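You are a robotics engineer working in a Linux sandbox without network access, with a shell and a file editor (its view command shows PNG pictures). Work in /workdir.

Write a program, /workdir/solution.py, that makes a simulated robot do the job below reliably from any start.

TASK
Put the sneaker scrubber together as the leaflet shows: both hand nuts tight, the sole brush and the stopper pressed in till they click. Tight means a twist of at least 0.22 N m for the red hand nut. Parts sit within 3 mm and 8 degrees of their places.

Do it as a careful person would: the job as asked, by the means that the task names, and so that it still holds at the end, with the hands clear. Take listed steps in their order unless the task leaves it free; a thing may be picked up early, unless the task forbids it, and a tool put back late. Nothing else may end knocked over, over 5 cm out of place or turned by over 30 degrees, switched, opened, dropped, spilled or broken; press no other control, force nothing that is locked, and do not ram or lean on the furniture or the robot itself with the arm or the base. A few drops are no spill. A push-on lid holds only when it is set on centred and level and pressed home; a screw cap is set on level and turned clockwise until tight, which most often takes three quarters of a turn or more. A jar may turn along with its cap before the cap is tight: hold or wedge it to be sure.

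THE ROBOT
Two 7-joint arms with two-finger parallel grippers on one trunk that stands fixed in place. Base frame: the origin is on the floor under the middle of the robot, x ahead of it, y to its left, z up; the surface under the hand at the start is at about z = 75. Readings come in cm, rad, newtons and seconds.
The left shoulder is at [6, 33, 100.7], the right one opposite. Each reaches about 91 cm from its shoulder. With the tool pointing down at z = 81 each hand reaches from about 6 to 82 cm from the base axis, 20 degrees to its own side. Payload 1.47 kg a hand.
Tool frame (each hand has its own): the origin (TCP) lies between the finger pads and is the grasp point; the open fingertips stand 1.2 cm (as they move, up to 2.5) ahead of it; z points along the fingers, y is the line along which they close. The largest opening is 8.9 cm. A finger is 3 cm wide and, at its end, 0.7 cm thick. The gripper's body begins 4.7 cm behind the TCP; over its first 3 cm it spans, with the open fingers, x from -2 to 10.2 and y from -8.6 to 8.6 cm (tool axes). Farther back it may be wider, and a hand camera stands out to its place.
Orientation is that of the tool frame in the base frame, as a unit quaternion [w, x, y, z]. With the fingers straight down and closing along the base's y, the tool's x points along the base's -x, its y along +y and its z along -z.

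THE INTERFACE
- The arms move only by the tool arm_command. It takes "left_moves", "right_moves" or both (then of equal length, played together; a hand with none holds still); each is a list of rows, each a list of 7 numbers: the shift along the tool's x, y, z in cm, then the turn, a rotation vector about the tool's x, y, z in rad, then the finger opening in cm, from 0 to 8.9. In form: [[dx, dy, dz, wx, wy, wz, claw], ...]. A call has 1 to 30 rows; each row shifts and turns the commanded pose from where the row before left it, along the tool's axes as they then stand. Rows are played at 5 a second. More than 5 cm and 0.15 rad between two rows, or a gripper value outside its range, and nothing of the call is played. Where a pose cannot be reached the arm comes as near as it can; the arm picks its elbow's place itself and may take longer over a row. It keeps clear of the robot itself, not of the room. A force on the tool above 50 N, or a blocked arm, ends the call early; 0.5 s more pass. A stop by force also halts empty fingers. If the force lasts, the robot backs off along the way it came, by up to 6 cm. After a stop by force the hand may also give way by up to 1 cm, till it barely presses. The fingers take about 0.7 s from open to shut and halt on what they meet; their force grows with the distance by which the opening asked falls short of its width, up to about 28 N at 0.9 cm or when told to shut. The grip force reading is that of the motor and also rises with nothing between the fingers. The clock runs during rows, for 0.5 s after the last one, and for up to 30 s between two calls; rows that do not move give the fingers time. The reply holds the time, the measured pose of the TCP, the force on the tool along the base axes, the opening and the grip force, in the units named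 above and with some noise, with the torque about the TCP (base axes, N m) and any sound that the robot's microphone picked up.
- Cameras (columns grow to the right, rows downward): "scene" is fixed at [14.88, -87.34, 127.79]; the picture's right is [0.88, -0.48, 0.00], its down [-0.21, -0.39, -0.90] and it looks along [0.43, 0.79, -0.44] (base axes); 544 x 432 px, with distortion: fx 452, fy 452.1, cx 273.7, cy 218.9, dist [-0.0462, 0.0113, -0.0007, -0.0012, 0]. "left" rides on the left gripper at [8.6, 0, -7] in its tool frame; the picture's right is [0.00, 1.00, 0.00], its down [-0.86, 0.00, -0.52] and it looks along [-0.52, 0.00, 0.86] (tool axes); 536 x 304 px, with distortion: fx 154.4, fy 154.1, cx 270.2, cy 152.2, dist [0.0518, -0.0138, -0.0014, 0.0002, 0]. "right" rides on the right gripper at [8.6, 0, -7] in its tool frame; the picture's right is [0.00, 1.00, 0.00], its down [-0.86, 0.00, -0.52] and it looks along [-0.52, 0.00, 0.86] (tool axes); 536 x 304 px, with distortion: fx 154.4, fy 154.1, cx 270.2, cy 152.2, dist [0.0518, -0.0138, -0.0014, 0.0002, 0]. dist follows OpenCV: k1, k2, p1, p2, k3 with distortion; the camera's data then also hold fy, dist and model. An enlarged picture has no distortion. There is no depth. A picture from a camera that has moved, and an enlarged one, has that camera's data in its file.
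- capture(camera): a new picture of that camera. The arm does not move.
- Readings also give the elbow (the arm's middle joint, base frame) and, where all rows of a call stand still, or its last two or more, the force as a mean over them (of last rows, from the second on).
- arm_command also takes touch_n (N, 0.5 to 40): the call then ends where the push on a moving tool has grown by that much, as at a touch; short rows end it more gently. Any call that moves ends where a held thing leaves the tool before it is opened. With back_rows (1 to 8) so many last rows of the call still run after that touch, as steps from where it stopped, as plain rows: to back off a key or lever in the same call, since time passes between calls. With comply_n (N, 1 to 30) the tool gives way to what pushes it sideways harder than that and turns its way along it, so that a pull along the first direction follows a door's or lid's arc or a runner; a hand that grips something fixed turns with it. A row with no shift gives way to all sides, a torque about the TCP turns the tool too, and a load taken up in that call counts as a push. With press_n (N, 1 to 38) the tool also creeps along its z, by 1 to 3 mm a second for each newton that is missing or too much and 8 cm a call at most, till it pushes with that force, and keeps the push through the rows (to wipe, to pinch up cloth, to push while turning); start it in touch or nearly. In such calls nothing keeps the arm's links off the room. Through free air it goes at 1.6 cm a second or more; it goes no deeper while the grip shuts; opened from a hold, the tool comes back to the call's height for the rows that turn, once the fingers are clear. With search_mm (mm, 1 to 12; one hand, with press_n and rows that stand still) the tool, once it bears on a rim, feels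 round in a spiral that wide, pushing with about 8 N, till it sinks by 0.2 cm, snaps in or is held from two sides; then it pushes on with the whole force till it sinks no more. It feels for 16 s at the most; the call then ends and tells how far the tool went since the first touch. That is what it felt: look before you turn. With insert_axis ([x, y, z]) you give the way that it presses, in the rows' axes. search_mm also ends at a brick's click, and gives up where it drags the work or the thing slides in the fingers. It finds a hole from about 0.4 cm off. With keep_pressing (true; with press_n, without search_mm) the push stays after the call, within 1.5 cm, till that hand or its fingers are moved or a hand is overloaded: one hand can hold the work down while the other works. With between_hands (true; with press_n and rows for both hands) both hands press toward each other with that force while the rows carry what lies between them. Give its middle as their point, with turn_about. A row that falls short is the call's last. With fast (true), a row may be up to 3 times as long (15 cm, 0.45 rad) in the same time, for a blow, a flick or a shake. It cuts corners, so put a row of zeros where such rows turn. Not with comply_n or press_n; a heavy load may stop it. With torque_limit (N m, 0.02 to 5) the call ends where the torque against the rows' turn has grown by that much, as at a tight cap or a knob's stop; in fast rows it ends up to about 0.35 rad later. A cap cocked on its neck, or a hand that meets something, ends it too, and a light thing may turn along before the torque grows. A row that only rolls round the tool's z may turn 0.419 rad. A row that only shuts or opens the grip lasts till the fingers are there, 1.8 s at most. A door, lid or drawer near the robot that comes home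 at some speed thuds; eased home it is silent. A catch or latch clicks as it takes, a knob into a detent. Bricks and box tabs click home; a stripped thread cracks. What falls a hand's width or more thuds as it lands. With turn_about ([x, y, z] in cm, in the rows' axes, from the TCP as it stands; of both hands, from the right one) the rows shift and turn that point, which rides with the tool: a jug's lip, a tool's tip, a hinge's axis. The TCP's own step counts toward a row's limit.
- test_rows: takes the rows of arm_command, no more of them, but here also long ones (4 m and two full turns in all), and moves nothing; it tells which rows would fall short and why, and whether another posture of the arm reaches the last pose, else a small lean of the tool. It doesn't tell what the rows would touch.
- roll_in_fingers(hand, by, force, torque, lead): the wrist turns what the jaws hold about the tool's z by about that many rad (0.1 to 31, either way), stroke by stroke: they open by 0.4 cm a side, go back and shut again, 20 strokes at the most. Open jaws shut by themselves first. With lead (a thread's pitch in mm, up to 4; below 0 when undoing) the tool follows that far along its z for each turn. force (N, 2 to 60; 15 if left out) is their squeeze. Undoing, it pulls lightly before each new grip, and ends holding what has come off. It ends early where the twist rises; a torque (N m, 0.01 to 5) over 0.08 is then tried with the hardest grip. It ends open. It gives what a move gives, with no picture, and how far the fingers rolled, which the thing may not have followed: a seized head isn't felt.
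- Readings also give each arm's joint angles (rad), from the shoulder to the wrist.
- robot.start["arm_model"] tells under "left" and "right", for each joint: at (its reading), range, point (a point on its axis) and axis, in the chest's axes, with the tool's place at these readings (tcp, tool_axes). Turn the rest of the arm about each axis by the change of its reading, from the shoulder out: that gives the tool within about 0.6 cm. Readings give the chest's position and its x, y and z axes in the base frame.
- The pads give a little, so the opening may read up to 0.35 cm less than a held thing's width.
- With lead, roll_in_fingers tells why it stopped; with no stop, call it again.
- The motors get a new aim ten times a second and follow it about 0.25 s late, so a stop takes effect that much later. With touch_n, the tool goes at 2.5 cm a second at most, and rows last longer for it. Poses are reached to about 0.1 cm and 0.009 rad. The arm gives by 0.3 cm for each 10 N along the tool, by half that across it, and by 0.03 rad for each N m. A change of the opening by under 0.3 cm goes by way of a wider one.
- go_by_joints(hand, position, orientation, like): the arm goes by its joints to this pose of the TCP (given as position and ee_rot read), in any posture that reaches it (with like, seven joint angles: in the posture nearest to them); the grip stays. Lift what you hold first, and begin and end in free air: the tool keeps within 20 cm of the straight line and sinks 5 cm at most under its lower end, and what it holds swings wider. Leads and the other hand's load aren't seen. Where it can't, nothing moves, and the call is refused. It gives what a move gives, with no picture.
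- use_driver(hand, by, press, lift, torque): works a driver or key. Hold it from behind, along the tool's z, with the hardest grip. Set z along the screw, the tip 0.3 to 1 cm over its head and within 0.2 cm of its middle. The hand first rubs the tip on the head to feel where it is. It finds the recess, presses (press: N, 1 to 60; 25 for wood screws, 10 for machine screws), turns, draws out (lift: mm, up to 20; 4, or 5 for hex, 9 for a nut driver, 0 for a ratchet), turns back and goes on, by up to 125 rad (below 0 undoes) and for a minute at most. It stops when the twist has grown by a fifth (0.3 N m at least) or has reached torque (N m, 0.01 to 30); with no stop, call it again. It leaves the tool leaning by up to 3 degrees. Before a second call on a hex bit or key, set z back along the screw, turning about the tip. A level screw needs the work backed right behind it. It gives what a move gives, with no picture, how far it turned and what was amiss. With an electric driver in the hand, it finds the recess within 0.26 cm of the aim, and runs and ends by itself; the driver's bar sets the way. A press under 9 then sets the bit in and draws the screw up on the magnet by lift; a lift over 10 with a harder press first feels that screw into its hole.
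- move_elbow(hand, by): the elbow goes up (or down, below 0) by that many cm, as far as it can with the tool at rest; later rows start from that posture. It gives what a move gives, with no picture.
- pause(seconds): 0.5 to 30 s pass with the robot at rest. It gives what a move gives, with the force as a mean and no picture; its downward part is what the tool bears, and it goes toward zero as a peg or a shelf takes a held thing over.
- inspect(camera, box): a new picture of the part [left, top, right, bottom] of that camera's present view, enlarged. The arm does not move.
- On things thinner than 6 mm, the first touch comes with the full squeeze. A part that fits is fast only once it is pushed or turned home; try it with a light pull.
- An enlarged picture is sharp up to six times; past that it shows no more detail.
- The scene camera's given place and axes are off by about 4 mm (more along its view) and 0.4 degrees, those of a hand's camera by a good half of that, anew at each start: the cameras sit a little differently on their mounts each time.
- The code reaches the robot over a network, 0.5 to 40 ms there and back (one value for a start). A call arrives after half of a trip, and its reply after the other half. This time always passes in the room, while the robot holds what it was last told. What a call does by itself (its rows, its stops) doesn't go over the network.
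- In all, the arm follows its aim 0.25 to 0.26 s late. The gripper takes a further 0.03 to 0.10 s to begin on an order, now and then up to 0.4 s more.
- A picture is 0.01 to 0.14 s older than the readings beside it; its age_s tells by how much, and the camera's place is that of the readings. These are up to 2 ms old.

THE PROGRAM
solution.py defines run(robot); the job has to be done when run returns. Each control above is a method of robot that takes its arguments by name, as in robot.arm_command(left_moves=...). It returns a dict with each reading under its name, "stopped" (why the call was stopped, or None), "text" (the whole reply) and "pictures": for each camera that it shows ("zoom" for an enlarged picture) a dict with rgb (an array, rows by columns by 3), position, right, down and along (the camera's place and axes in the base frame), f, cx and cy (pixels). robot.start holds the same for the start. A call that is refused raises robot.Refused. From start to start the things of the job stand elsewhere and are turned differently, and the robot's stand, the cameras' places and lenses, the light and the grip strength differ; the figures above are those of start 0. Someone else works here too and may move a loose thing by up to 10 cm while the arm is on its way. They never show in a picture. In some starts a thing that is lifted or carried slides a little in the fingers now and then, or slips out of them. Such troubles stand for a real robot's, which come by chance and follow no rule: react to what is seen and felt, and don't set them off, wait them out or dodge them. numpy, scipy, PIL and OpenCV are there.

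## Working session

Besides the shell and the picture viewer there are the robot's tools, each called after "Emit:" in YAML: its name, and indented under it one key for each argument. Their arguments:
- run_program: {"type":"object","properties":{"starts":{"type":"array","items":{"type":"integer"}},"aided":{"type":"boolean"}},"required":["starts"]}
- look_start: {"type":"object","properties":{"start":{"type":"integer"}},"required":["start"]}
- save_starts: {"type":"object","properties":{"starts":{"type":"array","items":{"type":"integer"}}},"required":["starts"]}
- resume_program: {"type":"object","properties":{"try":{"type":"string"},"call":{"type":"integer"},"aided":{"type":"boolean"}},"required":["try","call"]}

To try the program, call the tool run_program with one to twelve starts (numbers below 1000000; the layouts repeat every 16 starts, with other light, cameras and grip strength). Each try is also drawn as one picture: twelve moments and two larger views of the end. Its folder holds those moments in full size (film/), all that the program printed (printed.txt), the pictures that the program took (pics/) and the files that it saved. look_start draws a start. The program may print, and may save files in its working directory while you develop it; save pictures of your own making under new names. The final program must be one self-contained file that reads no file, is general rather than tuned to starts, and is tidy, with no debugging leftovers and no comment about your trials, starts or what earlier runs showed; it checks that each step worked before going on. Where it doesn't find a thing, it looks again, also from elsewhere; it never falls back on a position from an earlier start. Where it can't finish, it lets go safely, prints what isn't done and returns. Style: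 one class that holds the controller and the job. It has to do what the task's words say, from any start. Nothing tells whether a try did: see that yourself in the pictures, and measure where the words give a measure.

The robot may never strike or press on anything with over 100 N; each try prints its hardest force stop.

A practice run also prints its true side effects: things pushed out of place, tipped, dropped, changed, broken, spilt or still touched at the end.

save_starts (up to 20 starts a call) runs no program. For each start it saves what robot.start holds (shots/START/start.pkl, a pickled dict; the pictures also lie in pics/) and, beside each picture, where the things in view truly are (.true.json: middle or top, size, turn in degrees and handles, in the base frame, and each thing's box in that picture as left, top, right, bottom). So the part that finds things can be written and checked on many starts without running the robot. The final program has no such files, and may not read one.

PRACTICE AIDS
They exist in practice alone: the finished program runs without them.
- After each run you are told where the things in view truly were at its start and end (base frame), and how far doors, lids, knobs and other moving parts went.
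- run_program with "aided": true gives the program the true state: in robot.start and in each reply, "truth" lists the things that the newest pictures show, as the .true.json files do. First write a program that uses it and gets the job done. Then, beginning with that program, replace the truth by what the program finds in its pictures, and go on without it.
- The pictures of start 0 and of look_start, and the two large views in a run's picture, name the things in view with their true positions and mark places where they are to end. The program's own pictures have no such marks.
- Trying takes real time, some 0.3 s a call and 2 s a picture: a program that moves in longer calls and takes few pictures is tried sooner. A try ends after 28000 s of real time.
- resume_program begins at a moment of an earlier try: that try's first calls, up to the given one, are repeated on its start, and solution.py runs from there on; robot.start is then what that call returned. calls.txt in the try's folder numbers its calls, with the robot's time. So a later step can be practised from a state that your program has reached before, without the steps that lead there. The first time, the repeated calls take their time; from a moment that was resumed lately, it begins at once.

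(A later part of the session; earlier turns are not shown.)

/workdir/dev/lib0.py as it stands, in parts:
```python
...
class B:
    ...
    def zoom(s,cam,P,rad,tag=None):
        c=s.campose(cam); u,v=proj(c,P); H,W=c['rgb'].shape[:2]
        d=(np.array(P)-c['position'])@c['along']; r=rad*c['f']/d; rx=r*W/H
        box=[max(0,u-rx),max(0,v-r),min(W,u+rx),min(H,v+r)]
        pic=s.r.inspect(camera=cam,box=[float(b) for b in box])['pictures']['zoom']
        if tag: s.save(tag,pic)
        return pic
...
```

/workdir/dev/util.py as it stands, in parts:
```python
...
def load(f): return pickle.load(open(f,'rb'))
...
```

View /workdir/m1.png

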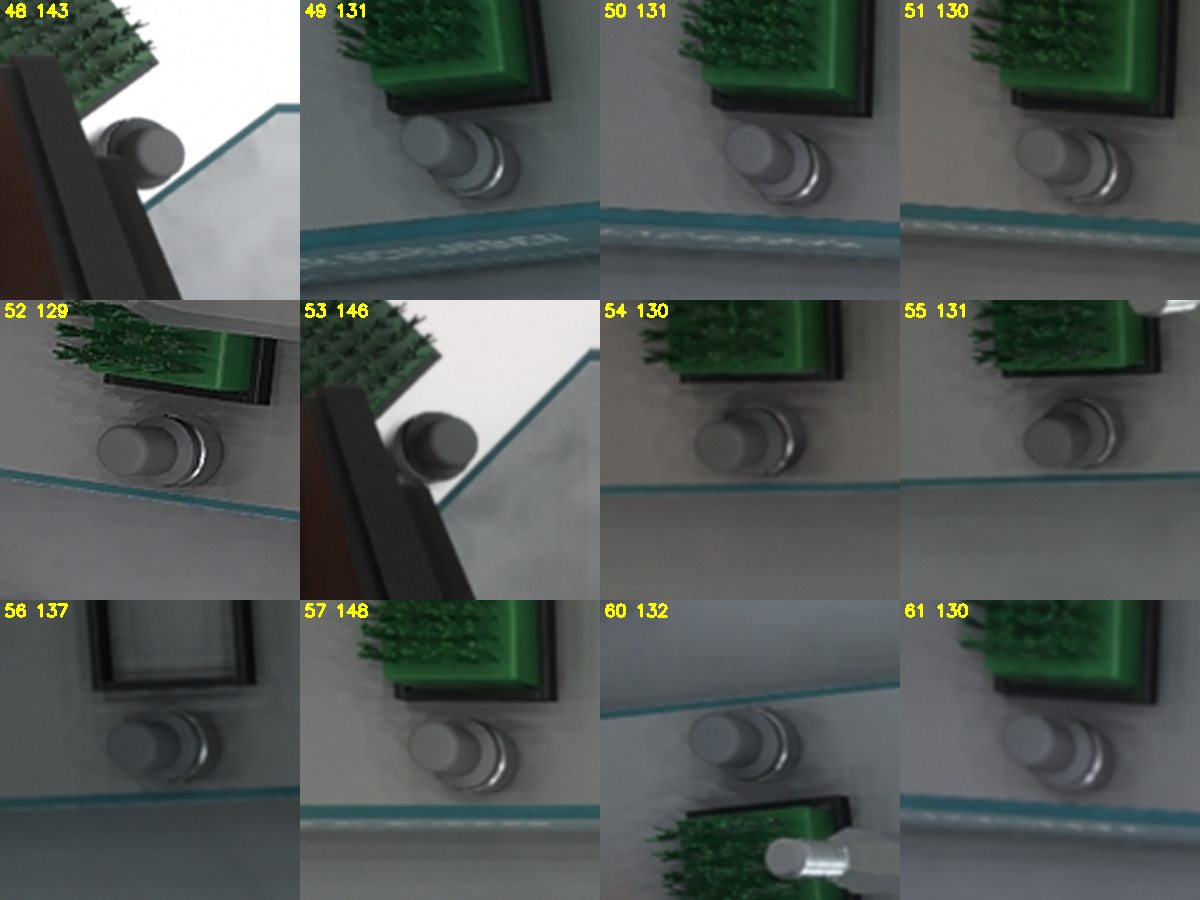

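View /workdir/m2.png

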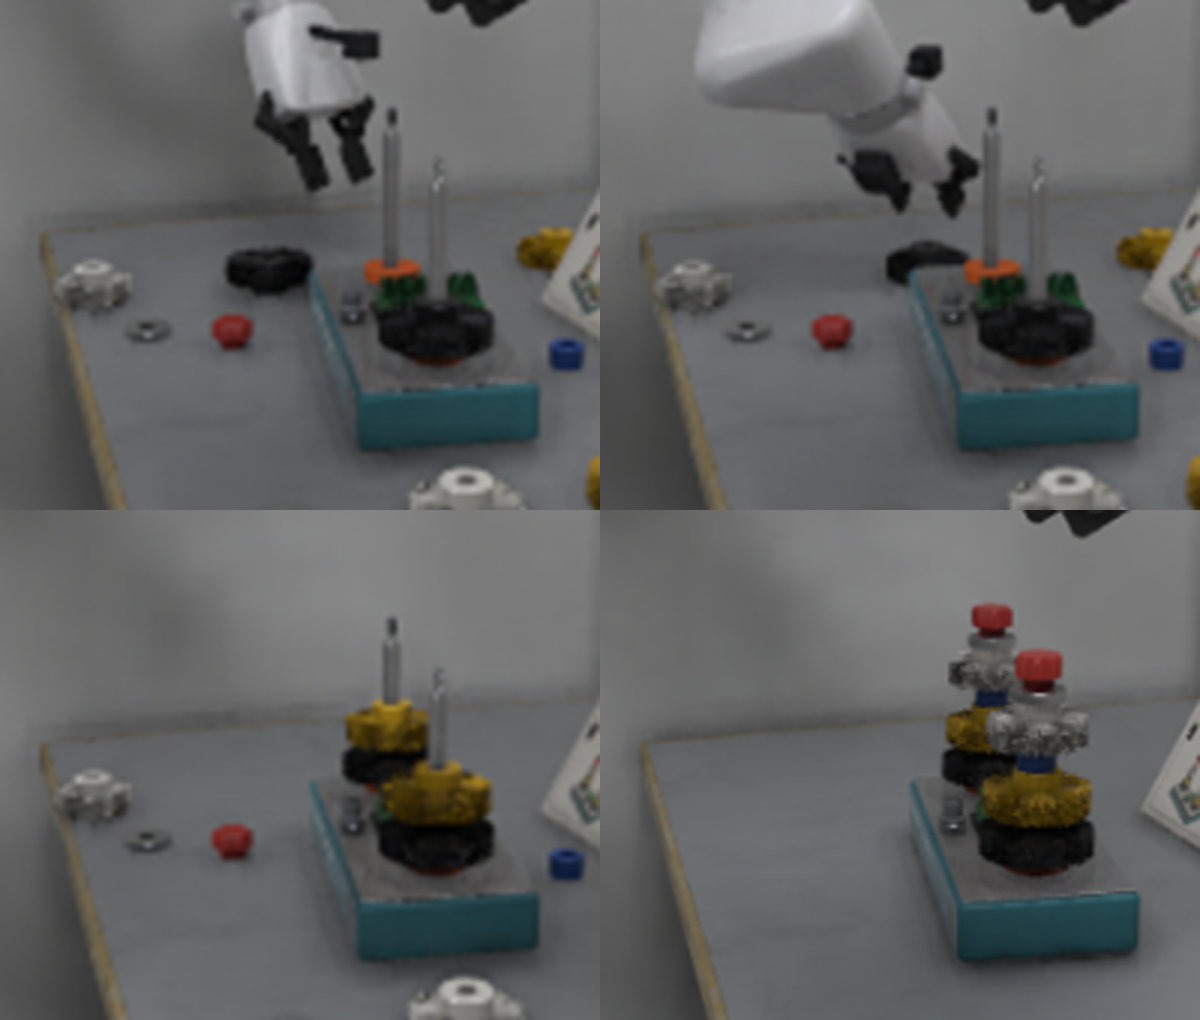

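```bash
cd /workdir; awk '$2>600' runs/030_start60/calls.txt | awk '{printf "%s:%s:%s ", $1,$2,substr($4,1,3)}' | cut -c1-5200
```

```text
400:602.2:arm 401:603.1:arm 402:606.0:arm 403:606.9:arm 404:609.4:arm 405:610.6:arm 406:611.5:arm 407:613.6:go_ 408:613.6:ins 409:616.6:arm 410:616.6:ins 411:619.3:go_ 412:623.9:tes 413:627.0:arm 414:627.0:ins 415:628.9:tes 416:629.6:arm 417:632.1:arm 418:632.1:ins 419:635.5:arm 420:636.8:arm 421:640.5:arm 422:642.4:arm 423:645.5:arm 424:646.4:arm 425:648.9:arm 426:649.6:arm 427:652.7:go_ 428:652.7:ins 429:654.6:arm 430:654.6:ins 431:655.7:go_ 432:656.7:tes 433:658.8:arm 434:658.8:ins 435:659.5:tes 436:660.2:arm 437:668.7:arm 438:668.8:ins 439:672.1:arm 440:673.4:arm 441:676.5:arm 442:677.2:arm 443:679.3:arm 444:679.3:ins 445:680.5:arm 446:682.6:arm 447:683.5:arm 448:684.4:arm 449:685.3:arm 450:686.4:arm 451:686.4:ins 452:687.2:arm 453:689.0:go_ 454:689.3:tes 455:692.8:arm 456:696.2:arm 457:697.1:arm 458:698.5:arm 459:704.0:arm 460:705.4:arm 461:711.1:arm 462:712.5:arm 463:718.0:arm 464:719.3:arm 465:725.0:arm 466:726.4:arm 467:732.0:arm 468:733.3:arm 469:739.0:arm 470:739.9:arm 471:745.4:arm 472:746.8:arm 473:752.5:arm 474:753.4:arm 475:758.9:arm 476:760.2:arm 477:765.9:arm 478:767.0:arm 479:772.5:arm 480:773.9:arm 481:779.6:arm 482:780.5:arm 483:786.0:arm 484:787.3:arm 485:793.0:arm 486:794.1:arm 487:799.7:arm 488:801.0:arm 489:806.7:arm 490:807.8:arm 491:813.3:arm 492:814.2:arm 493:820.0:arm 494:820.9:arm 495:826.4:arm 496:827.7:arm 497:833.4:arm 498:834.5:arm 499:840.0:arm 500:841.4:arm 501:847.1:arm 502:848.0:arm 503:854.5:arm 504:857.0:arm 505:858.3:arm 506:864.0:arm 507:865.1:arm 508:871.9:arm 509:873.0:arm 510:874.1:arm 511:875.2:arm 512:877.1:arm 513:878.2:arm 514:879.3:arm 515:880.4:arm 516:881.5:arm 517:882.6:arm 518:883.7:arm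 519:884.8:arm 520:886.1:arm 521:888.0:arm 522:889.1:arm 523:890.2:arm 524:891.3:arm 525:892.4:arm 526:893.5:arm 527:894.6:arm 528:895.7:arm 529:896.8:arm 530:897.9:arm 531:899.0:arm 532:900.1:arm 533:901.2:arm 534:902.4:arm 535:903.5:arm 536:904.6:arm 537:906.3:arm 538:907.5:arm 539:909.1:arm 540:909.8:arm 541:912.6:go_ 542:912.6:ins 543:913.9:tes 544:916.4:arm 545:916.4:ins 546:917.1:tes 547:917.8:arm 548:920.3:arm 549:920.4:ins 550:923.7:arm 551:925.0:arm 552:928.9:arm 553:929.6:arm 554:931.7:arm 555:931.7:ins 556:932.8:arm 557:934.9:arm 558:935.8:arm 559:936.7:arm 560:937.6:arm 561:938.8:arm 562:938.8:ins 563:939.5:arm 564:941.8:go_ 565:942.1:tes 566:944.4:arm 567:947.1:arm 568:948.0:arm 569:948.9:arm 570:954.4:arm 571:955.3:arm 572:961.0:arm 573:962.1:arm 574:967.6:arm 575:968.6:arm 576:974.3:arm 577:975.2:arm 578:980.7:arm 579:981.6:arm 580:987.3:arm 581:988.4:arm 582:993.9:arm 583:994.8:arm 584:1000.5:arm 585:1002.0:arm 586:1007.5:arm 587:1008.4:arm 588:1014.1:arm 589:1015.0:arm 590:1020.5:arm 591:1021.4:arm 592:1027.1:arm 593:1028.2:arm 594:1033.8:arm 595:1034.7:arm 596:1040.4:arm 597:1041.3:arm 598:1046.8:arm 599:1047.7:arm 600:1053.4:arm 601:1054.3:arm 602:1059.8:arm 603:1061.1:arm 604:1066.9:arm 605:1068.0:arm 606:1073.5:arm 607:1074.4:arm 608:1080.1:arm 609:1081.2:arm 610:1086.7:arm 611:1087.6:arm 612:1093.4:arm 613:1094.3:arm 614:1100.8:arm 615:1103.3:arm 616:1104.2:arm 617:1109.9:arm 618:1111.0:arm 619:1116.3:arm 620:1117.4:arm 621:1118.5:arm 622:1119.7:arm 623:1120.8:arm 624:1121.9:arm 625:1123.0:arm 626:1124.1:arm 627:1125.2:arm 628:1126.3:arm 629:1127.4:arm 630:1128.5:arm 631:1129.6:arm 632:1130.7:arm 633:1131.8:arm 634:1132.9:arm 635:1134.0:arm 636:1135.2:arm 637:1136.3:arm 638:1137.4:arm 639:1138.5:arm 640:1139.6:arm 641:1140.7:arm 642:1141.8:arm 643:1142.9:arm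 644:1144.0:arm 645:1145.1:arm 646:1146.0:arm 647:1147.2:arm 648:1148.3:arm 649:1149.2:arm 650:1151.5:go_ 
```

```bash
cd /workdir; awk '$2>520 && $2<615' runs/030_start60/calls.txt | awk '{printf "%s:%s:%s ", $1,$2,substr($4,1,3)}'; echo; ls runs/030_start60/pics | grep png | awk -F_ '$1>340 && $1<460' | tr '\n' ' '
```

```text
345:521.9:arm 346:523.2:arm 347:527.1:arm 348:527.8:arm 349:529.9:arm 350:529.9:ins 351:531.3:arm 352:534.6:arm 353:535.5:arm 354:536.9:arm 355:538.0:arm 356:539.1:arm 357:539.1:ins 358:539.8:arm 359:542.0:go_ 360:542.0:ins 361:543.3:tes 362:546.4:arm 363:546.5:ins 364:547.4:tes 365:548.1:arm 366:550.6:arm 367:550.6:ins 368:553.9:arm 369:555.3:arm 370:558.5:arm 371:559.2:arm 372:561.3:arm 373:561.3:ins 374:562.6:arm 375:564.5:arm 376:565.8:arm 377:566.9:arm 378:568.8:arm 379:570.1:arm 380:571.2:arm 381:573.1:arm 382:574.4:arm 383:575.5:arm 384:577.5:arm 385:578.9:arm 386:580.0:arm 387:581.9:arm 388:583.2:arm 389:584.4:arm 390:586.5:arm 391:587.8:arm 392:588.9:arm 393:590.8:arm 394:592.1:arm 395:593.2:arm 396:595.3:arm 397:596.6:arm 398:597.7:arm 399:599.2:arm 400:602.2:arm 401:603.1:arm 402:606.0:arm 403:606.9:arm 404:609.4:arm 405:610.6:arm 406:611.5:arm 407:613.6:go_ 408:613.6:ins 
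346_zoom.png 354_zoom.png 357_zoom.png 360_zoom.png 364_zoom.png 370_zoom.png 378_zoom.png 381_zoom.png 384_zoom.png 388_zoom.png 394_zoom.png 402_zoom.png 405_zoom.png 408_zoom.png 412_zoom.png 419_zoom.png 455_zoom.png 457_zoom.png 
```

```bash
cd /workdir; python3 - <<'EOF'
import cv2,numpy as np,glob,json
d='runs/030_start60'
calls=[int(l.split()[0]) for l in open(d+'/calls.txt') if 'inspect' in l]
F=sorted(glob.glob(d+'/pics/*zoom.png')); print(len(calls),len(F))
m=dict(zip(calls,F)); ims=[]
for c in (363,367,373,410,418,444,451,555):
    im=cv2.imread(m[c]); im=cv2.resize(im,(536,304)); j=json.load(open(m[c][:-3]+'json')); print(c,j['position'],j['along'],j['right'])
    cv2.putText(im,str(c),(4,18),0,.6,(0,255,255),2); ims.append(im)
cv2.imwrite('m1.png',np.vstack([np.hstack(ims[i:i+2]) for i in range(0,8,2)]))
EOF
```

```text
103 103
363 [63.4, 5.0, 111.18] [0.0167, 0.0154, -0.9997] [0.7048, -0.7094, 0.0008]
367 [65.76, 7.2, 91.54] [-0.1631, -0.1639, -0.9729] [0.7089, -0.7053, -0.0001]
373 [52.85, 6.63, 108.64] [-0.1631, -0.161, -0.9733] [0.7064, -0.7078, -0.0013]
410 [61.53, 3.04, 116.95] [-0.2776, -0.0023, -0.9607] [-0.0028, -1.0, 0.0032]
418 [62.19, -0.16, 92.51] [-0.0123, 0.0202, -0.9997] [-0.9851, -0.1713, 0.0086]
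444 [49.01, 2.4, 110.34] [0.238, 0.0043, -0.9713] [0.0018, -1.0, -0.004]
451 [48.7, 2.43, 112.49] [0.2377, 0.0006, -0.9714] [0.0026, -1.0, -0.0001]
555 [50.86, -16.08, 110.33] [0.1838, -0.1528, -0.971] [-0.6409, -0.7676, -0.0005]
```

View /workdir/m1.png

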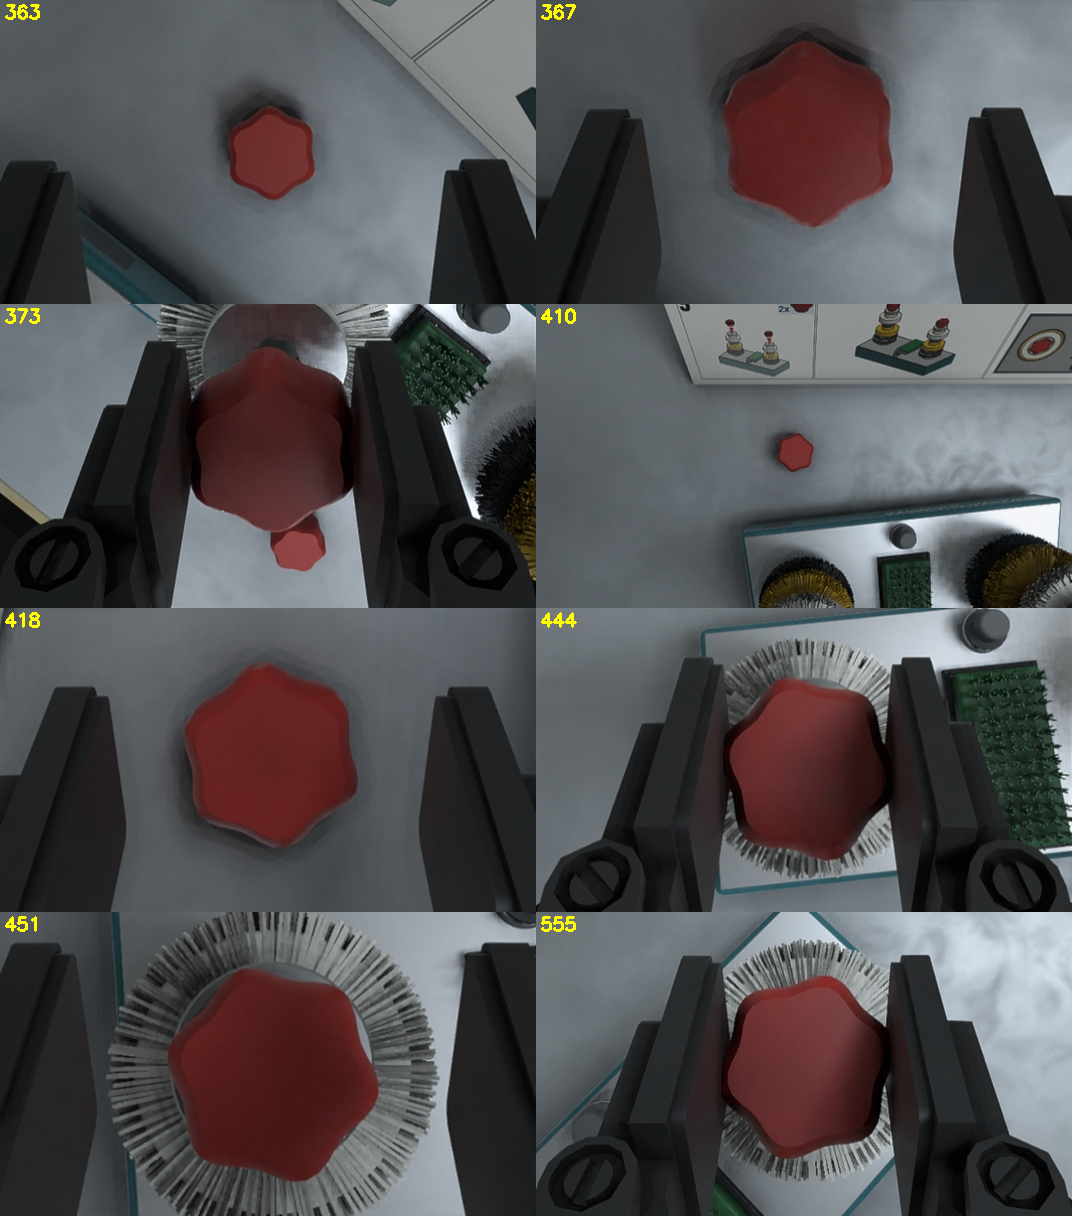

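Emit:
run_program:
  starts: [58,59,62,63,1002,2027,3006,4015,50012,60009,700004,812343]

```text
start 58: the program ran to its end; ended at 1126 s after 633 calls; force stops 0; side effects: none; picture: runs/031_start58/film.png
truly, at the start (base frame, cm): scrubber base middle [67.7, -5.7, 85.0], turned 92.0 degrees; orange splash ring middle [50.4, -20.3, 75.5], turned 175.0 degrees; orange splash ring middle [80.6, 21.0, 75.5], turned 156.0 degrees; black brush middle [57.2, 16.2, 76.6], turned -70.0 degrees; black brush middle [54.7, -41.0, 76.6], turned 162.0 degrees; yellow brush middle [41.8, -42.2, 76.6], turned 25.0 degrees; yellow brush middle [53.5, 31.0, 76.6], turned -151.0 degrees; blue spacer middle [40.5, 0.8, 75.9], turned -97.0 degrees; blue spacer middle [70.8, -44.4, 75.9], turned -46.0 degrees; white brush middle [42.4, 20.1, 76.6], turned -84.0 degrees; white brush middle [60.1, -29.1, 76.6], turned -104.0 degrees; steel clamp ring middle [48.0, -13.3, 75.4], turned -55.0 degrees; steel clamp ring middle [63.3, 27.2, 75.4], turned 108.0 degrees; red hand nut middle [36.7, 6.8, 76.2], turned 0.0 degrees; red hand nut middle [50.9, -28.9, 76.2], turned 28.0 degrees; green sole brush middle [52.6, 0.4, 76.5], turned 104.0 degrees
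truly, at the end (base frame, cm): scrubber base middle [67.7, -5.7, 85.0], turned 92.0 degrees; orange splash ring middle [68.1, -14.9, 80.9], turned -148.0 degrees; orange splash ring middle [67.3, 3.5, 80.9], turned 151.0 degrees; black brush middle [67.3, 3.5, 83.0], turned -89.0 degrees; black brush middle [68.1, -14.9, 83.0], turned -150.0 degrees; yellow brush middle [68.0, -14.9, 86.2], turned 92.0 degrees; yellow brush middle [67.3, 3.5, 86.2], turned 150.0 degrees; blue spacer middle [67.3, 3.5, 88.6], turned -90.0 degrees; blue spacer middle [68.0, -14.9, 88.6], turned -29.0 degrees; white brush middle [67.3, 3.5, 91.1], turned -93.0 degrees; white brush middle [68.1, -14.9, 91.1], turned -90.0 degrees; steel clamp ring middle [68.1, -14.9, 93.1], turned -28.0 degrees; steel clamp ring middle [67.4, 3.5, 93.1], turned 89.0 degrees; red hand nut middle [67.3, 3.5, 94.7], turned -105.0 degrees; red hand nut middle [68.1, -14.9, 94.7], turned -52.0 degrees; green sole brush middle [66.3, -5.8, 81.5], turned 93.0 degrees
white brush: it is not where it was
The scrubber is assembled.

start 59: the program ran to its end; ended at 1106 s after 627 calls; force stops 0; side effects: none; picture: runs/031_start59/film.png
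truly, at the start (base frame, cm): scrubber base middle [66.0, -1.0, 85.0], turned -90.0 degrees; orange splash ring middle [46.1, -7.9, 75.5], turned 25.0 degrees; orange splash ring middle [82.4, 31.2, 75.5], turned 77.0 degrees; black brush middle [72.9, 21.4, 76.6], turned -98.0 degrees; black brush middle [75.7, -34.0, 76.6], turned 180.0 degrees; yellow brush middle [48.8, -23.6, 76.6], turned -87.0 degrees; yellow brush middle [53.8, 42.6, 76.6], turned 119.0 degrees; blue spacer middle [49.1, 9.3, 75.9], turned 41.0 degrees; white brush middle [45.2, 18.5, 76.6], turned -106.0 degrees; white brush middle [62.4, -28.3, 76.6], turned -131.0 degrees; steel clamp ring middle [55.0, -3.0, 75.4], turned 84.0 degrees; steel clamp ring middle [63.9, 37.4, 75.4], turned -176.0 degrees; red hand nut middle [55.6, -14.6, 76.2], turned 73.0 degrees; red hand nut middle [77.8, -16.1, 76.2], turned -133.0 degrees; green sole brush middle [44.9, 0.8, 76.5], turned -1.0 degrees; grey drain stopper middle [55.2, 9.2, 76.2], turned -153.0 degrees
truly, at the end (base frame, cm): scrubber base middle [66.0, -1.0, 85.0], turned -90.0 degrees; orange splash ring middle [66.0, -10.2, 80.9], turned 29.0 degrees; orange splash ring middle [66.0, 8.2, 80.9], turned 27.0 degrees; black brush middle [66.0, 8.1, 83.0], turned -151.0 degrees; black brush middle [66.0, -10.2, 83.0], turned -152.0 degrees; yellow brush middle [66.0, -10.3, 86.2], turned -92.0 degrees; yellow brush middle [66.0, 8.2, 86.2], turned 89.0 degrees; blue spacer middle [66.0, 8.2, 88.6], turned 28.0 degrees; blue spacer middle [66.0, -10.2, 88.6], turned -91.0 degrees; white brush middle [66.0, 8.2, 91.1], turned -93.0 degrees; white brush middle [66.0, -10.2, 91.1], turned -93.0 degrees; steel clamp ring middle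 [66.0, -10.2, 93.1], turned 87.0 degrees; steel clamp ring middle [66.1, 8.1, 93.1], turned 147.0 degrees; red hand nut middle [66.0, 8.2, 94.7], turned 6.0 degrees; red hand nut middle [66.0, -10.2, 94.7], turned 130.0 degrees; green sole brush middle [67.4, -1.0, 81.5], turned 90.0 degrees
sole brush: it is not where it was
The scrubber is assembled.

start 62: the program ran to its end; ended at 1096 s after 628 calls; force stops 0; side effects: none; picture: runs/031_start62/film.png
truly, at the start (base frame, cm): scrubber base middle [66.6, -7.5, 85.0], turned -90.0 degrees; orange splash ring middle [43.1, -15.7, 75.5], turned 62.0 degrees; orange splash ring middle [63.3, 20.6, 75.5], turned -153.0 degrees; black brush middle [52.2, 16.7, 76.6], turned -82.0 degrees; black brush middle [52.6, -19.5, 76.6], turned 90.0 degrees; yellow brush middle [55.0, -38.9, 76.6], turned -32.0 degrees; yellow brush middle [56.7, 33.1, 76.6], turned -139.0 degrees; blue spacer middle [80.8, 17.3, 75.9], turned 21.0 degrees; blue spacer middle [45.0, -39.1, 75.9], turned -31.0 degrees; white brush middle [51.1, 5.0, 76.6], turned 51.0 degrees; white brush middle [70.7, -46.1, 76.6], turned -38.0 degrees; steel clamp ring middle [71.4, -30.4, 75.4], turned 166.0 degrees; steel clamp ring middle [71.6, 18.2, 75.4], turned -40.0 degrees; red hand nut middle [42.0, 4.3, 76.2], turned -28.0 degrees; red hand nut middle [77.8, -16.0, 76.2], turned 126.0 degrees; green sole brush middle [51.8, -8.4, 76.5], turned -96.0 degrees
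truly, at the end (base frame, cm): scrubber base middle [66.6, -7.5, 85.0], turned -90.0 degrees; orange splash ring middle [66.5, -16.7, 80.9], turned 28.0 degrees; orange splash ring middle [66.6, 1.7, 80.9], turned -151.0 degrees; black brush middle [66.5, 1.7, 83.0], turned -91.0 degrees; black brush middle [66.6, -16.8, 83.0], turned 88.0 degrees; yellow brush middle [66.5, -16.8, 86.2], turned -31.0 degrees; yellow brush middle [66.6, 1.7, 86.2], turned -150.0 degrees; blue spacer middle [66.5, 1.6, 88.7], turned -32.0 degrees; blue spacer middle [66.6, -16.7, 88.6], turned 28.0 degrees; white brush middle [66.5, 1.6, 91.1], turned 28.0 degrees; white brush middle [66.5, -16.7, 91.1], turned -29.0 degrees; steel clamp ring middle [66.6, -16.8, 93.1], turned -152.0 degrees; steel clamp ring middle [66.6, 1.6, 93.1], turned -34.0 degrees; red hand nut middle [66.6, 1.7, 94.7], turned -121.0 degrees; red hand nut middle [66.5, -16.7, 94.7], turned 15.0 degrees; green sole brush middle [68.0, -7.5, 81.5], turned -90.0 degrees
black brush: stopped in row 8 (right hand): the held thing left the tool; the commanded pose is now the measured one
yellow brush: it is not where it was
The scrubber is assembled.

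start 63: the program ran to its end; ended at 762 s after 319 calls; force stops 0; side effects: none; picture: runs/031_start63/film.png
truly, at the start (base frame, cm): scrubber base middle [51.0, -6.0, 85.0], turned -90.0 degrees; orange splash ring middle [36.8, -18.3, 75.5], turned 72.0 degrees; orange splash ring middle [58.3, 18.8, 75.5], turned 123.0 degrees; black brush middle [46.8, 16.1, 76.6], turned -76.0 degrees; black brush middle [48.5, -40.3, 76.6], turned 93.0 degrees; yellow brush middle [33.1, -33.6, 76.6], turned -23.0 degrees; yellow brush middle [37.6, 29.9, 76.6], turned 30.0 degrees; blue spacer middle [37.7, 8.1, 75.9], turned -43.0 degrees; blue spacer middle [68.1, -25.1, 75.9], turned 35.0 degrees; white brush middle [35.0, 16.5, 76.6], turned -73.0 degrees; white brush middle [44.6, -28.0, 76.6], turned -106.0 degrees; steel clamp ring middle [39.6, -4.4, 75.4], turned 9.0 degrees; steel clamp ring middle [49.1, 33.8, 75.4], turned 14.0 degrees; red hand nut middle [29.0, 24.4, 76.2], turned -86.0 degrees; red hand nut middle [61.7, -0.4, 76.2], turned -15.0 degrees; green sole brush middle [31.5, -1.1, 76.5], turned -46.0 degrees
truly, at the end (base frame, cm): scrubber base middle [51.0, -6.0, 85.0], turned -90.0 degrees; orange splash ring middle [36.8, -18.3, 75.5], turned 72.0 degrees; orange splash ring middle [58.3, 18.8, 75.5], turned 123.0 degrees; black brush middle [46.8, 16.1, 76.6], turned -76.0 degrees; black brush middle [48.5, -40.3, 76.6], turned 93.0 degrees; yellow brush middle [33.1, -33.6, 76.6], turned -23.0 degrees; yellow brush middle [37.6, 29.9, 76.6], turned 30.0 degrees; blue spacer middle [37.7, 8.1, 75.9], turned -43.0 degrees; blue spacer middle [68.1, -25.1, 75.9], turned 35.0 degrees; white brush middle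 [35.0, 16.5, 76.6], turned -73.0 degrees; white brush middle [44.6, -28.0, 76.6], turned -106.0 degrees; steel clamp ring middle [39.6, -4.4, 75.4], turned 9.0 degrees; steel clamp ring middle [49.1, 33.8, 75.4], turned 14.0 degrees; red hand nut middle [29.0, 24.4, 76.2], turned -86.0 degrees; red hand nut middle [61.7, -0.4, 76.2], turned -15.0 degrees; green sole brush middle [31.5, -1.1, 76.5], turned -46.0 degrees
stopper: it is not where it was
stopper: it is not where it was
stopper: it is not where it was
stopper: stopped in row 1 (left hand): the arm was blocked (forearm on something outside); the commanded pose is now the measured one
stopper: it is not where it was
stopper: the arm has no room to carry it from here
stopper: it is not where it was
stopper: it is not where it was
Not done: stopper, sole brush, orange ring, orange ring, black brush, black brush, yellow brush, yellow brush, blue spacer, blue spacer, white brush, white brush, steel ring, steel ring, hand nut, hand nut

start 1002: the program ran to its end; ended at 1132 s after 644 calls; force stops 0; side effects: none; picture: runs/031_start1002/film.png
truly, at the start (base frame, cm): scrubber base middle [67.7, -5.7, 85.0], turned 92.0 degrees; orange splash ring middle [50.4, -20.3, 75.5], turned 175.0 degrees; orange splash ring middle [80.6, 21.0, 75.5], turned 156.0 degrees; black brush middle [57.2, 16.2, 76.6], turned -70.0 degrees; black brush middle [54.7, -41.0, 76.6], turned 162.0 degrees; yellow brush middle [41.8, -42.2, 76.6], turned 25.0 degrees; yellow brush middle [53.5, 31.0, 76.6], turned -151.0 degrees; blue spacer middle [40.5, 0.8, 75.9], turned -97.0 degrees; blue spacer middle [70.8, -44.4, 75.9], turned -46.0 degrees; white brush middle [42.4, 20.1, 76.6], turned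 -84.0 degrees; white brush middle [60.1, -29.1, 76.6], turned -104.0 degrees; steel clamp ring middle [48.0, -13.3, 75.4], turned -55.0 degrees; steel clamp ring middle [63.3, 27.2, 75.4], turned 108.0 degrees; red hand nut middle [36.7, 6.8, 76.2], turned 0.0 degrees; red hand nut middle [50.9, -28.9, 76.2], turned 28.0 degrees; green sole brush middle [52.6, 0.4, 76.5], turned 104.0 degrees
truly, at the end (base frame, cm): scrubber base middle [67.7, -5.7, 85.0], turned 92.0 degrees; orange splash ring middle [68.0, -14.9, 80.9], turned -148.0 degrees; orange splash ring middle [67.3, 3.5, 80.9], turned 151.0 degrees; black brush middle [67.3, 3.4, 83.0], turned -89.0 degrees; black brush middle [68.1, -14.9, 83.0], turned -151.0 degrees; yellow brush middle [68.1, -14.9, 86.2], turned 90.0 degrees; yellow brush middle [67.3, 3.4, 86.2], turned 152.0 degrees; blue spacer middle [67.3, 3.5, 88.7], turned -89.0 degrees; blue spacer middle [68.1, -14.9, 88.6], turned -30.0 degrees; white brush middle [67.3, 3.5, 91.1], turned -87.0 degrees; white brush middle [68.1, -14.9, 91.1], turned -90.0 degrees; steel clamp ring middle [68.2, -14.9, 93.1], turned -90.0 degrees; steel clamp ring middle [67.3, 3.5, 93.1], turned 90.0 degrees; red hand nut middle [67.3, 3.5, 94.7], turned -95.0 degrees; red hand nut middle [68.1, -14.9, 94.7], turned -52.0 degrees; green sole brush middle [66.3, -5.8, 81.5], turned 92.0 degrees
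steel ring: stopped in row 8 (right hand): the held thing left the tool; the commanded pose is now the measured one
The scrubber is assembled.

start 2027: the program ran to its end; ended at 1084 s after 618 calls; force stops 0; side effects: none; picture: runs/031_start2027/film.png
truly, at the start (base frame, cm): scrubber base middle [66.0, -1.0, 85.0], turned -90.0 degrees; orange splash ring middle [46.1, -7.9, 75.5], turned 25.0 degrees; orange splash ring middle [82.4, 31.2, 75.5], turned 77.0 degrees; black brush middle [72.9, 21.4, 76.6], turned -98.0 degrees; black brush middle [75.7, -34.0, 76.6], turned 180.0 degrees; yellow brush middle [48.8, -23.6, 76.6], turned -87.0 degrees; yellow brush middle [53.8, 42.6, 76.6], turned 119.0 degrees; blue spacer middle [49.1, 9.3, 75.9], turned 41.0 degrees; blue spacer middle [76.3, -0.1, 75.9], turned -77.0 degrees; white brush middle [45.2, 18.5, 76.6], turned -106.0 degrees; white brush middle [62.4, -28.3, 76.6], turned -131.0 degrees; steel clamp ring middle [55.0, -3.0, 75.4], turned 84.0 degrees; steel clamp ring middle [63.9, 37.4, 75.4], turned -176.0 degrees; red hand nut middle [55.6, -14.6, 76.2], turned 73.0 degrees; red hand nut middle [77.8, -16.1, 76.2], turned -133.0 degrees; green sole brush middle [44.9, 0.8, 76.5], turned -1.0 degrees
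truly, at the end (base frame, cm): scrubber base middle [66.0, -1.0, 85.0], turned -90.0 degrees; orange splash ring middle [66.0, -10.2, 80.9], turned 27.0 degrees; orange splash ring middle [66.0, 8.2, 80.9], turned 30.0 degrees; black brush middle [66.0, 8.2, 83.0], turned -153.0 degrees; black brush middle [66.0, -10.2, 83.0], turned -153.0 degrees; yellow brush middle [66.0, -10.2, 86.2], turned -91.0 degrees; yellow brush middle [66.0, 8.2, 86.2], turned 89.0 degrees; blue spacer middle [66.0, 8.1, 88.6], turned 28.0 degrees; blue spacer middle [66.0, -10.2, 88.6], turned -93.0 degrees; white brush middle [66.0, 8.2, 91.1], turned -153.0 degrees; white brush middle [66.0, -10.2, 91.1], turned -93.0 degrees; steel clamp ring middle [66.1, -10.2, 93.1], turned 88.0 degrees; steel clamp ring middle [66.0, 8.3, 93.1], turned 148.0 degrees; red hand nut middle [66.0, 8.2, 94.7], turned -1.0 degrees; red hand nut middle [66.0, -10.2, 94.7], turned 120.0 degrees; green sole brush middle [67.4, -1.0, 81.5], turned -90.0 degrees
The scrubber is assembled.

start 3006: the program ran to its end; ended at 1119 s after 627 calls; force stops 0; side effects: none; picture: runs/031_start3006/film.png
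truly, at the start (base frame, cm): scrubber base middle [66.6, -7.5, 85.0], turned -90.0 degrees; orange splash ring middle [43.1, -15.7, 75.5], turned 63.0 degrees; orange splash ring middle [63.3, 20.6, 75.5], turned -153.0 degrees; black brush middle [52.2, 16.7, 76.6], turned -82.0 degrees; black brush middle [52.6, -19.5, 76.6], turned 90.0 degrees; yellow brush middle [55.0, -38.9, 76.6], turned -32.0 degrees; yellow brush middle [56.7, 33.1, 76.6], turned -139.0 degrees; blue spacer middle [80.8, 17.3, 75.9], turned 21.0 degrees; blue spacer middle [45.0, -39.1, 75.9], turned -31.0 degrees; white brush middle [51.1, 5.1, 76.6], turned 51.0 degrees; white brush middle [70.7, -46.1, 76.6], turned -38.0 degrees; steel clamp ring middle [71.4, -30.4, 75.4], turned 166.0 degrees; steel clamp ring middle [71.6, 18.2, 75.4], turned -40.0 degrees; red hand nut middle [42.0, 4.3, 76.2], turned -28.0 degrees; red hand nut middle [77.8, -15.9, 76.2], turned 126.0 degrees; green sole brush middle [51.8, -8.4, 76.5], turned -96.0 degrees
truly, at the end (base frame, cm): scrubber base middle [66.6, -7.5, 85.0], turned -90.0 degrees; orange splash ring middle [66.6, -16.7, 80.9], turned 29.0 degrees; orange splash ring middle [66.5, 1.7, 80.9], turned -151.0 degrees; black brush middle [66.5, 1.7, 83.0], turned -92.0 degrees; black brush middle [66.6, -16.7, 83.0], turned 88.0 degrees; yellow brush middle [66.6, -16.7, 86.2], turned 30.0 degrees; yellow brush middle [66.5, 1.7, 86.2], turned -150.0 degrees; blue spacer middle [66.6, 1.7, 88.7], turned 28.0 degrees; blue spacer middle [66.6, -16.7, 88.7], turned 28.0 degrees; white brush middle [66.6, 1.7, 91.1], turned 30.0 degrees; white brush middle [66.6, -16.7, 91.1], turned -31.0 degrees; steel clamp ring middle [66.6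, -16.7, 93.1], turned -152.0 degrees; steel clamp ring middle [66.5, 1.7, 93.1], turned -32.0 degrees; red hand nut middle [66.6, 1.7, 94.7], turned -119.0 degrees; red hand nut middle [66.6, -16.7, 94.7], turned 36.0 degrees; green sole brush middle [68.0, -7.5, 81.5], turned -90.0 degrees
yellow brush: stopped in row 8 (right hand): the held thing left the tool; the commanded pose is now the measured one
blue spacer: it is not where it was
The scrubber is assembled.

start 4015: the program ran to its end; ended at 1082 s after 601 calls; force stops 0; side effects: none; picture: runs/031_start4015/film.png
truly, at the start (base frame, cm): scrubber base middle [51.0, -6.0, 85.0], turned -90.0 degrees; orange splash ring middle [36.8, -18.3, 75.5], turned 72.0 degrees; orange splash ring middle [58.3, 18.8, 75.5], turned 123.0 degrees; black brush middle [46.8, 16.1, 76.6], turned -76.0 degrees; black brush middle [48.5, -40.4, 76.6], turned 93.0 degrees; yellow brush middle [33.1, -33.6, 76.6], turned -23.0 degrees; yellow brush middle [37.7, 29.9, 76.6], turned 30.0 degrees; blue spacer middle [37.7, 8.1, 75.9], turned -43.0 degrees; blue spacer middle [68.1, -25.1, 75.9], turned 34.0 degrees; white brush middle [35.0, 16.5, 76.6], turned -73.0 degrees; white brush middle [44.6, -28.0, 76.6], turned -106.0 degrees; steel clamp ring middle [39.6, -4.4, 75.4], turned 9.0 degrees; steel clamp ring middle [49.1, 33.7, 75.4], turned 14.0 degrees; red hand nut middle [29.0, 24.4, 76.2], turned -86.0 degrees; red hand nut middle [61.7, -0.4, 76.2], turned -15.0 degrees; green sole brush middle [31.5, -1.1, 76.5], turned -46.0 degrees
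truly, at the end (base frame, cm): scrubber base middle [51.0, -6.0, 85.0], turned -90.0 degrees; orange splash ring middle [51.0, -15.2, 80.9], turned 88.0 degrees; orange splash ring middle [51.0, 3.2, 80.9], turned 88.0 degrees; black brush middle [51.0, 3.2, 83.0], turned -92.0 degrees; black brush middle [51.0, -15.2, 83.0], turned 88.0 degrees; yellow brush middle [51.0, -15.2, 86.1], turned 29.0 degrees; yellow brush middle [51.0, 3.2, 86.1], turned -32.0 degrees; blue spacer middle [51.0, 3.2, 88.6], turned -33.0 degrees; blue spacer middle [51.0, -15.2, 88.6], turned 88.0 degrees; white brush middle [51.0, 3.2, 91.1], turned -92.0 degrees; white brush middle [51.0, -15.2, 91.1], turned -92.0 degrees; steel clamp ring middle [51.0, -15.2, 93.1], turned -34.0 degrees; steel clamp ring middle [51.1, 3.2, 93.1], turned -33.0 degrees; red hand nut middle [51.0, 3.2, 94.7], turned 131.0 degrees; red hand nut middle [51.0, -15.2, 94.7], turned -162.0 degrees; green sole brush middle [52.4, -6.0, 81.5], turned 90.0 degrees
The scrubber is assembled.

start 50012: the program ran to its end; ended at 1041 s after 588 calls; force stops 0; side effects: none; picture: runs/031_start50012/film.png
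truly, at the start (base frame, cm): scrubber base middle [49.6, -6.6, 85.0], turned 96.0 degrees; orange splash ring middle [36.5, -4.3, 75.5], turned -180.0 degrees; orange splash ring middle [55.6, 16.6, 75.5], turned -108.0 degrees; black brush middle [65.1, 32.3, 76.6], turned 44.0 degrees; black brush middle [38.3, -41.4, 76.6], turned 105.0 degrees; yellow brush middle [51.9, -41.8, 76.6], turned 142.0 degrees; yellow brush middle [49.7, 35.4, 76.6], turned -49.0 degrees; blue spacer middle [38.0, 10.6, 75.9], turned 8.0 degrees; blue spacer middle [62.2, -13.4, 75.9], turned 95.0 degrees; white brush middle [28.6, 22.5, 76.6], turned -91.0 degrees; white brush middle [49.4, -30.8, 76.6], turned -89.0 degrees; steel clamp ring middle [63.7, -36.9, 75.4], turned 73.0 degrees; steel clamp ring middle [40.4, 20.7, 75.4], turned -93.0 degrees; red hand nut middle [36.2, -11.5, 76.2], turned 94.0 degrees; red hand nut middle [61.5, 3.0, 76.2], turned -42.0 degrees; green sole brush middle [32.6, 3.2, 76.5], turned -71.0 degrees
truly, at the end (base frame, cm): scrubber base middle [49.5, -6.7, 85.0], turned 96.0 degrees; orange splash ring middle [50.5, -15.8, 80.9], turned 157.0 degrees; orange splash ring middle [48.6, 2.5, 80.9], turned -144.0 degrees; black brush middle [48.6, 2.5, 83.0], turned -25.0 degrees; black brush middle [50.5, -15.8, 83.0], turned 153.0 degrees; yellow brush middle [50.5, -15.8, 86.2], turned 156.0 degrees; yellow brush middle [48.6, 2.5, 86.2], turned -85.0 degrees; blue spacer middle [48.6, 2.5, 88.6], turned -26.0 degrees; blue spacer middle [50.5, -15.8, 88.6], turned 94.0 degrees; white brush middle [48.6, 2.5, 91.1], turned -146.0 degrees; white brush middle [50.5, -15.8, 91.1], turned -85.0 degrees; steel clamp ring middle [50.6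, -15.8, 93.1], turned 94.0 degrees; steel clamp ring middle [48.6, 2.4, 93.1], turned -145.0 degrees; red hand nut middle [50.5, -15.8, 94.7], turned -7.0 degrees; red hand nut middle [48.6, 2.5, 94.7], turned -148.0 degrees; green sole brush middle [48.1, -6.8, 81.5], turned -84.0 degrees
yellow brush: it is not where it was
The scrubber is assembled.

start 60009: the program ran to its end; ended at 1037 s after 571 calls; force stops 0; side effects: none; picture: runs/031_start60009/film.png
truly, at the start (base frame, cm): scrubber base middle [61.0, -6.0, 85.0], turned -90.0 degrees; orange splash ring middle [39.7, -18.2, 75.5], turned -19.0 degrees; orange splash ring middle [68.8, 15.0, 75.5], turned -137.0 degrees; black brush middle [56.0, 17.2, 76.6], turned -68.0 degrees; black brush middle [53.0, -41.6, 76.6], turned -100.0 degrees; yellow brush middle [42.2, -27.6, 76.6], turned -79.0 degrees; yellow brush middle [49.1, 29.3, 76.6], turned 10.0 degrees; blue spacer middle [75.4, -9.6, 75.9], turned 114.0 degrees; blue spacer middle [64.2, -43.5, 75.9], turned 130.0 degrees; white brush middle [43.1, 14.8, 76.6], turned -161.0 degrees; white brush middle [53.6, -30.1, 76.6], turned 161.0 degrees; steel clamp ring middle [41.4, -44.8, 75.4], turned -161.0 degrees; steel clamp ring middle [71.4, 27.5, 75.4], turned -95.0 degrees; red hand nut middle [47.2, -9.9, 76.2], turned 173.0 degrees; red hand nut middle [46.6, -17.1, 76.2], turned -129.0 degrees; green sole brush middle [48.4, -2.1, 76.5], turned 1.0 degrees
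truly, at the end (base frame, cm): scrubber base middle [61.0, -6.0, 85.0], turned -90.0 degrees; orange splash ring middle [61.0, -15.2, 80.9], turned -32.0 degrees; orange splash ring middle [61.0, 3.2, 80.9], turned -151.0 degrees; black brush middle [61.0, 3.2, 83.0], turned -91.0 degrees; black brush middle [61.0, -15.2, 83.0], turned -92.0 degrees; yellow brush middle [61.0, -15.2, 86.2], turned -30.0 degrees; yellow brush middle [61.0, 3.2, 86.2], turned -31.0 degrees; blue spacer middle [61.0, 3.2, 88.6], turned 148.0 degrees; blue spacer middle [61.0, -15.2, 88.6], turned 148.0 degrees; white brush middle [61.0, 3.2, 91.1], turned -152.0 degrees; white brush middle [61.0, -15.2, 91.1], turned 147.0 degrees; steel clamp ring middle [61.1, -15.2, 93.1], turned -93.0 degrees; steel clamp ring middle [61.1, 3.2, 93.1], turned -154.0 degrees; red hand nut middle [61.0, 3.2, 94.7], turned 66.0 degrees; red hand nut middle [61.0, -15.2, 94.7], turned 123.0 degrees; green sole brush middle [62.4, -6.0, 81.5], turned 90.0 degrees
The scrubber is assembled.

start 700004: the program ran to its end; ended at 523 s after 323 calls; force stops 0; side effects: none; picture: runs/031_start700004/film.png
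truly, at the start (base frame, cm): scrubber base middle [55.0, 1.1, 85.0], turned -98.0 degrees; orange splash ring middle [31.8, -13.3, 75.5], turned 0.0 degrees; orange splash ring middle [60.3, 22.4, 75.5], turned -173.0 degrees; black brush middle [52.7, 33.7, 76.6], turned -28.0 degrees; black brush middle [46.0, -34.5, 76.6], turned -113.0 degrees; yellow brush middle [62.5, -23.6, 76.6], turned 96.0 degrees; yellow brush middle [79.3, 25.8, 76.6], turned -76.0 degrees; blue spacer middle [67.9, -0.4, 75.9], turned 148.0 degrees; blue spacer middle [60.4, -44.1, 75.9], turned 25.0 degrees; white brush middle [32.9, 27.8, 76.6], turned 16.0 degrees; white brush middle [50.1, -23.3, 76.6], turned -107.0 degrees; steel clamp ring middle [39.6, -20.6, 75.4], turned -2.0 degrees; steel clamp ring middle [36.2, 16.9, 75.4], turned 97.0 degrees; red hand nut middle [42.7, 11.9, 76.2], turned -157.0 degrees; red hand nut middle [70.3, -34.6, 76.2], turned 62.0 degrees; green sole brush middle [38.8, 3.4, 76.5], turned -41.0 degrees
truly, at the end (base frame, cm): scrubber base middle [55.0, 1.1, 85.0], turned -98.0 degrees; orange splash ring middle [53.6, -8.0, 80.9], turned 22.0 degrees; orange splash ring middle [56.3, 10.2, 80.9], turned -158.0 degrees; black brush middle [56.3, 10.2, 83.0], turned -38.0 degrees; black brush middle [53.7, -8.0, 83.0], turned -99.0 degrees; yellow brush middle [53.7, -7.9, 86.2], turned 142.0 degrees; yellow brush middle [56.3, 10.3, 86.2], turned -159.0 degrees; blue spacer middle [70.4, 13.7, 76.4], turned 96.0 degrees; blue spacer middle [53.6, -8.0, 88.7], turned 82.0 degrees; white brush middle [32.9, 27.8, 76.6], turned 16.0 degrees; white brush middle [50.1, -23.3, 76.6], turned -107.0 degrees; steel clamp ring middle [39.6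, -20.6, 75.4], turned -2.0 degrees; steel clamp ring middle [36.2, 16.9, 75.4], turned 97.0 degrees; red hand nut middle [42.7, 11.9, 76.2], turned -157.0 degrees; red hand nut middle [70.3, -34.6, 76.2], turned 62.0 degrees; green sole brush middle [56.4, 0.9, 81.5], turned -98.0 degrees
blue spacer: stopped in row 14 (left hand): the held thing left the tool; the commanded pose is now the measured one
blue spacer: no hand has a free way
blue spacer: no hand has a free way
blue spacer: no hand has a free way
blue spacer: no hand has a free way
blue spacer: no hand has a free way
blue spacer: no hand has a free way
blue spacer: no hand has a free way
blue spacer: no hand has a free way
blue spacer: no hand has a free way
blue spacer: no hand has a free way
blue spacer: no hand has a free way
blue spacer: no hand has a free way
blue spacer: no hand has a free way
Not done: blue spacer, white brush, white brush, steel ring, steel ring, hand nut, hand nut

start 812343: the program ran to its end; ended at 1063 s after 584 calls; force stops 0; side effects: none; picture: runs/031_start812343/film.png
truly, at the start (base frame, cm): scrubber base middle [48.5, -9.2, 85.0], turned -89.0 degrees; orange splash ring middle [31.5, -13.0, 75.5], turned 36.0 degrees; orange splash ring middle [72.6, 21.2, 75.5], turned 116.0 degrees; black brush middle [48.1, 15.7, 76.6], turned -92.0 degrees; black brush middle [33.2, -43.7, 76.6], turned 132.0 degrees; yellow brush middle [34.3, -25.0, 76.6], turned -57.0 degrees; yellow brush middle [40.0, 27.4, 76.6], turned -96.0 degrees; blue spacer middle [61.6, -7.3, 75.9], turned -19.0 degrees; blue spacer middle [61.9, -41.8, 75.9], turned 21.0 degrees; white brush middle [34.4, 9.7, 76.6], turned -83.0 degrees; white brush middle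 [50.9, -35.1, 76.6], turned 163.0 degrees; steel clamp ring middle [50.4, -47.1, 75.4], turned -94.0 degrees; steel clamp ring middle [53.0, 25.0, 75.4], turned -112.0 degrees; red hand nut middle [56.7, 13.0, 76.2], turned -45.0 degrees; red hand nut middle [62.4, -25.6, 76.2], turned -77.0 degrees; green sole brush middle [30.7, -3.1, 76.5], turned 54.0 degrees
truly, at the end (base frame, cm): scrubber base middle [48.5, -9.2, 85.0], turned -89.0 degrees; orange splash ring middle [48.8, -18.4, 80.9], turned 31.0 degrees; orange splash ring middle [48.3, 0.0, 80.9], turned 90.0 degrees; black brush middle [48.3, 0.0, 83.0], turned -90.0 degrees; black brush middle [48.7, -18.4, 83.0], turned 151.0 degrees; yellow brush middle [48.7, -18.4, 86.2], turned -29.0 degrees; yellow brush middle [48.3, 0.0, 86.2], turned -150.0 degrees; blue spacer middle [48.3, 0.0, 88.6], turned 29.0 degrees; blue spacer middle [48.7, -18.4, 88.7], turned 91.0 degrees; white brush middle [48.3, 0.0, 91.1], turned -90.0 degrees; white brush middle [48.7, -18.4, 91.1], turned 150.0 degrees; steel clamp ring middle [48.8, -18.5, 93.1], turned -89.0 degrees; steel clamp ring middle [48.3, -0.1, 93.1], turned -152.0 degrees; red hand nut middle [48.3, 0.0, 94.7], turned 173.0 degrees; red hand nut middle [48.8, -18.4, 94.7], turned -134.0 degrees; green sole brush middle [49.9, -9.2, 81.5], turned -89.0 degrees
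orange ring: it is not where it was
The scrubber is assembled.
```

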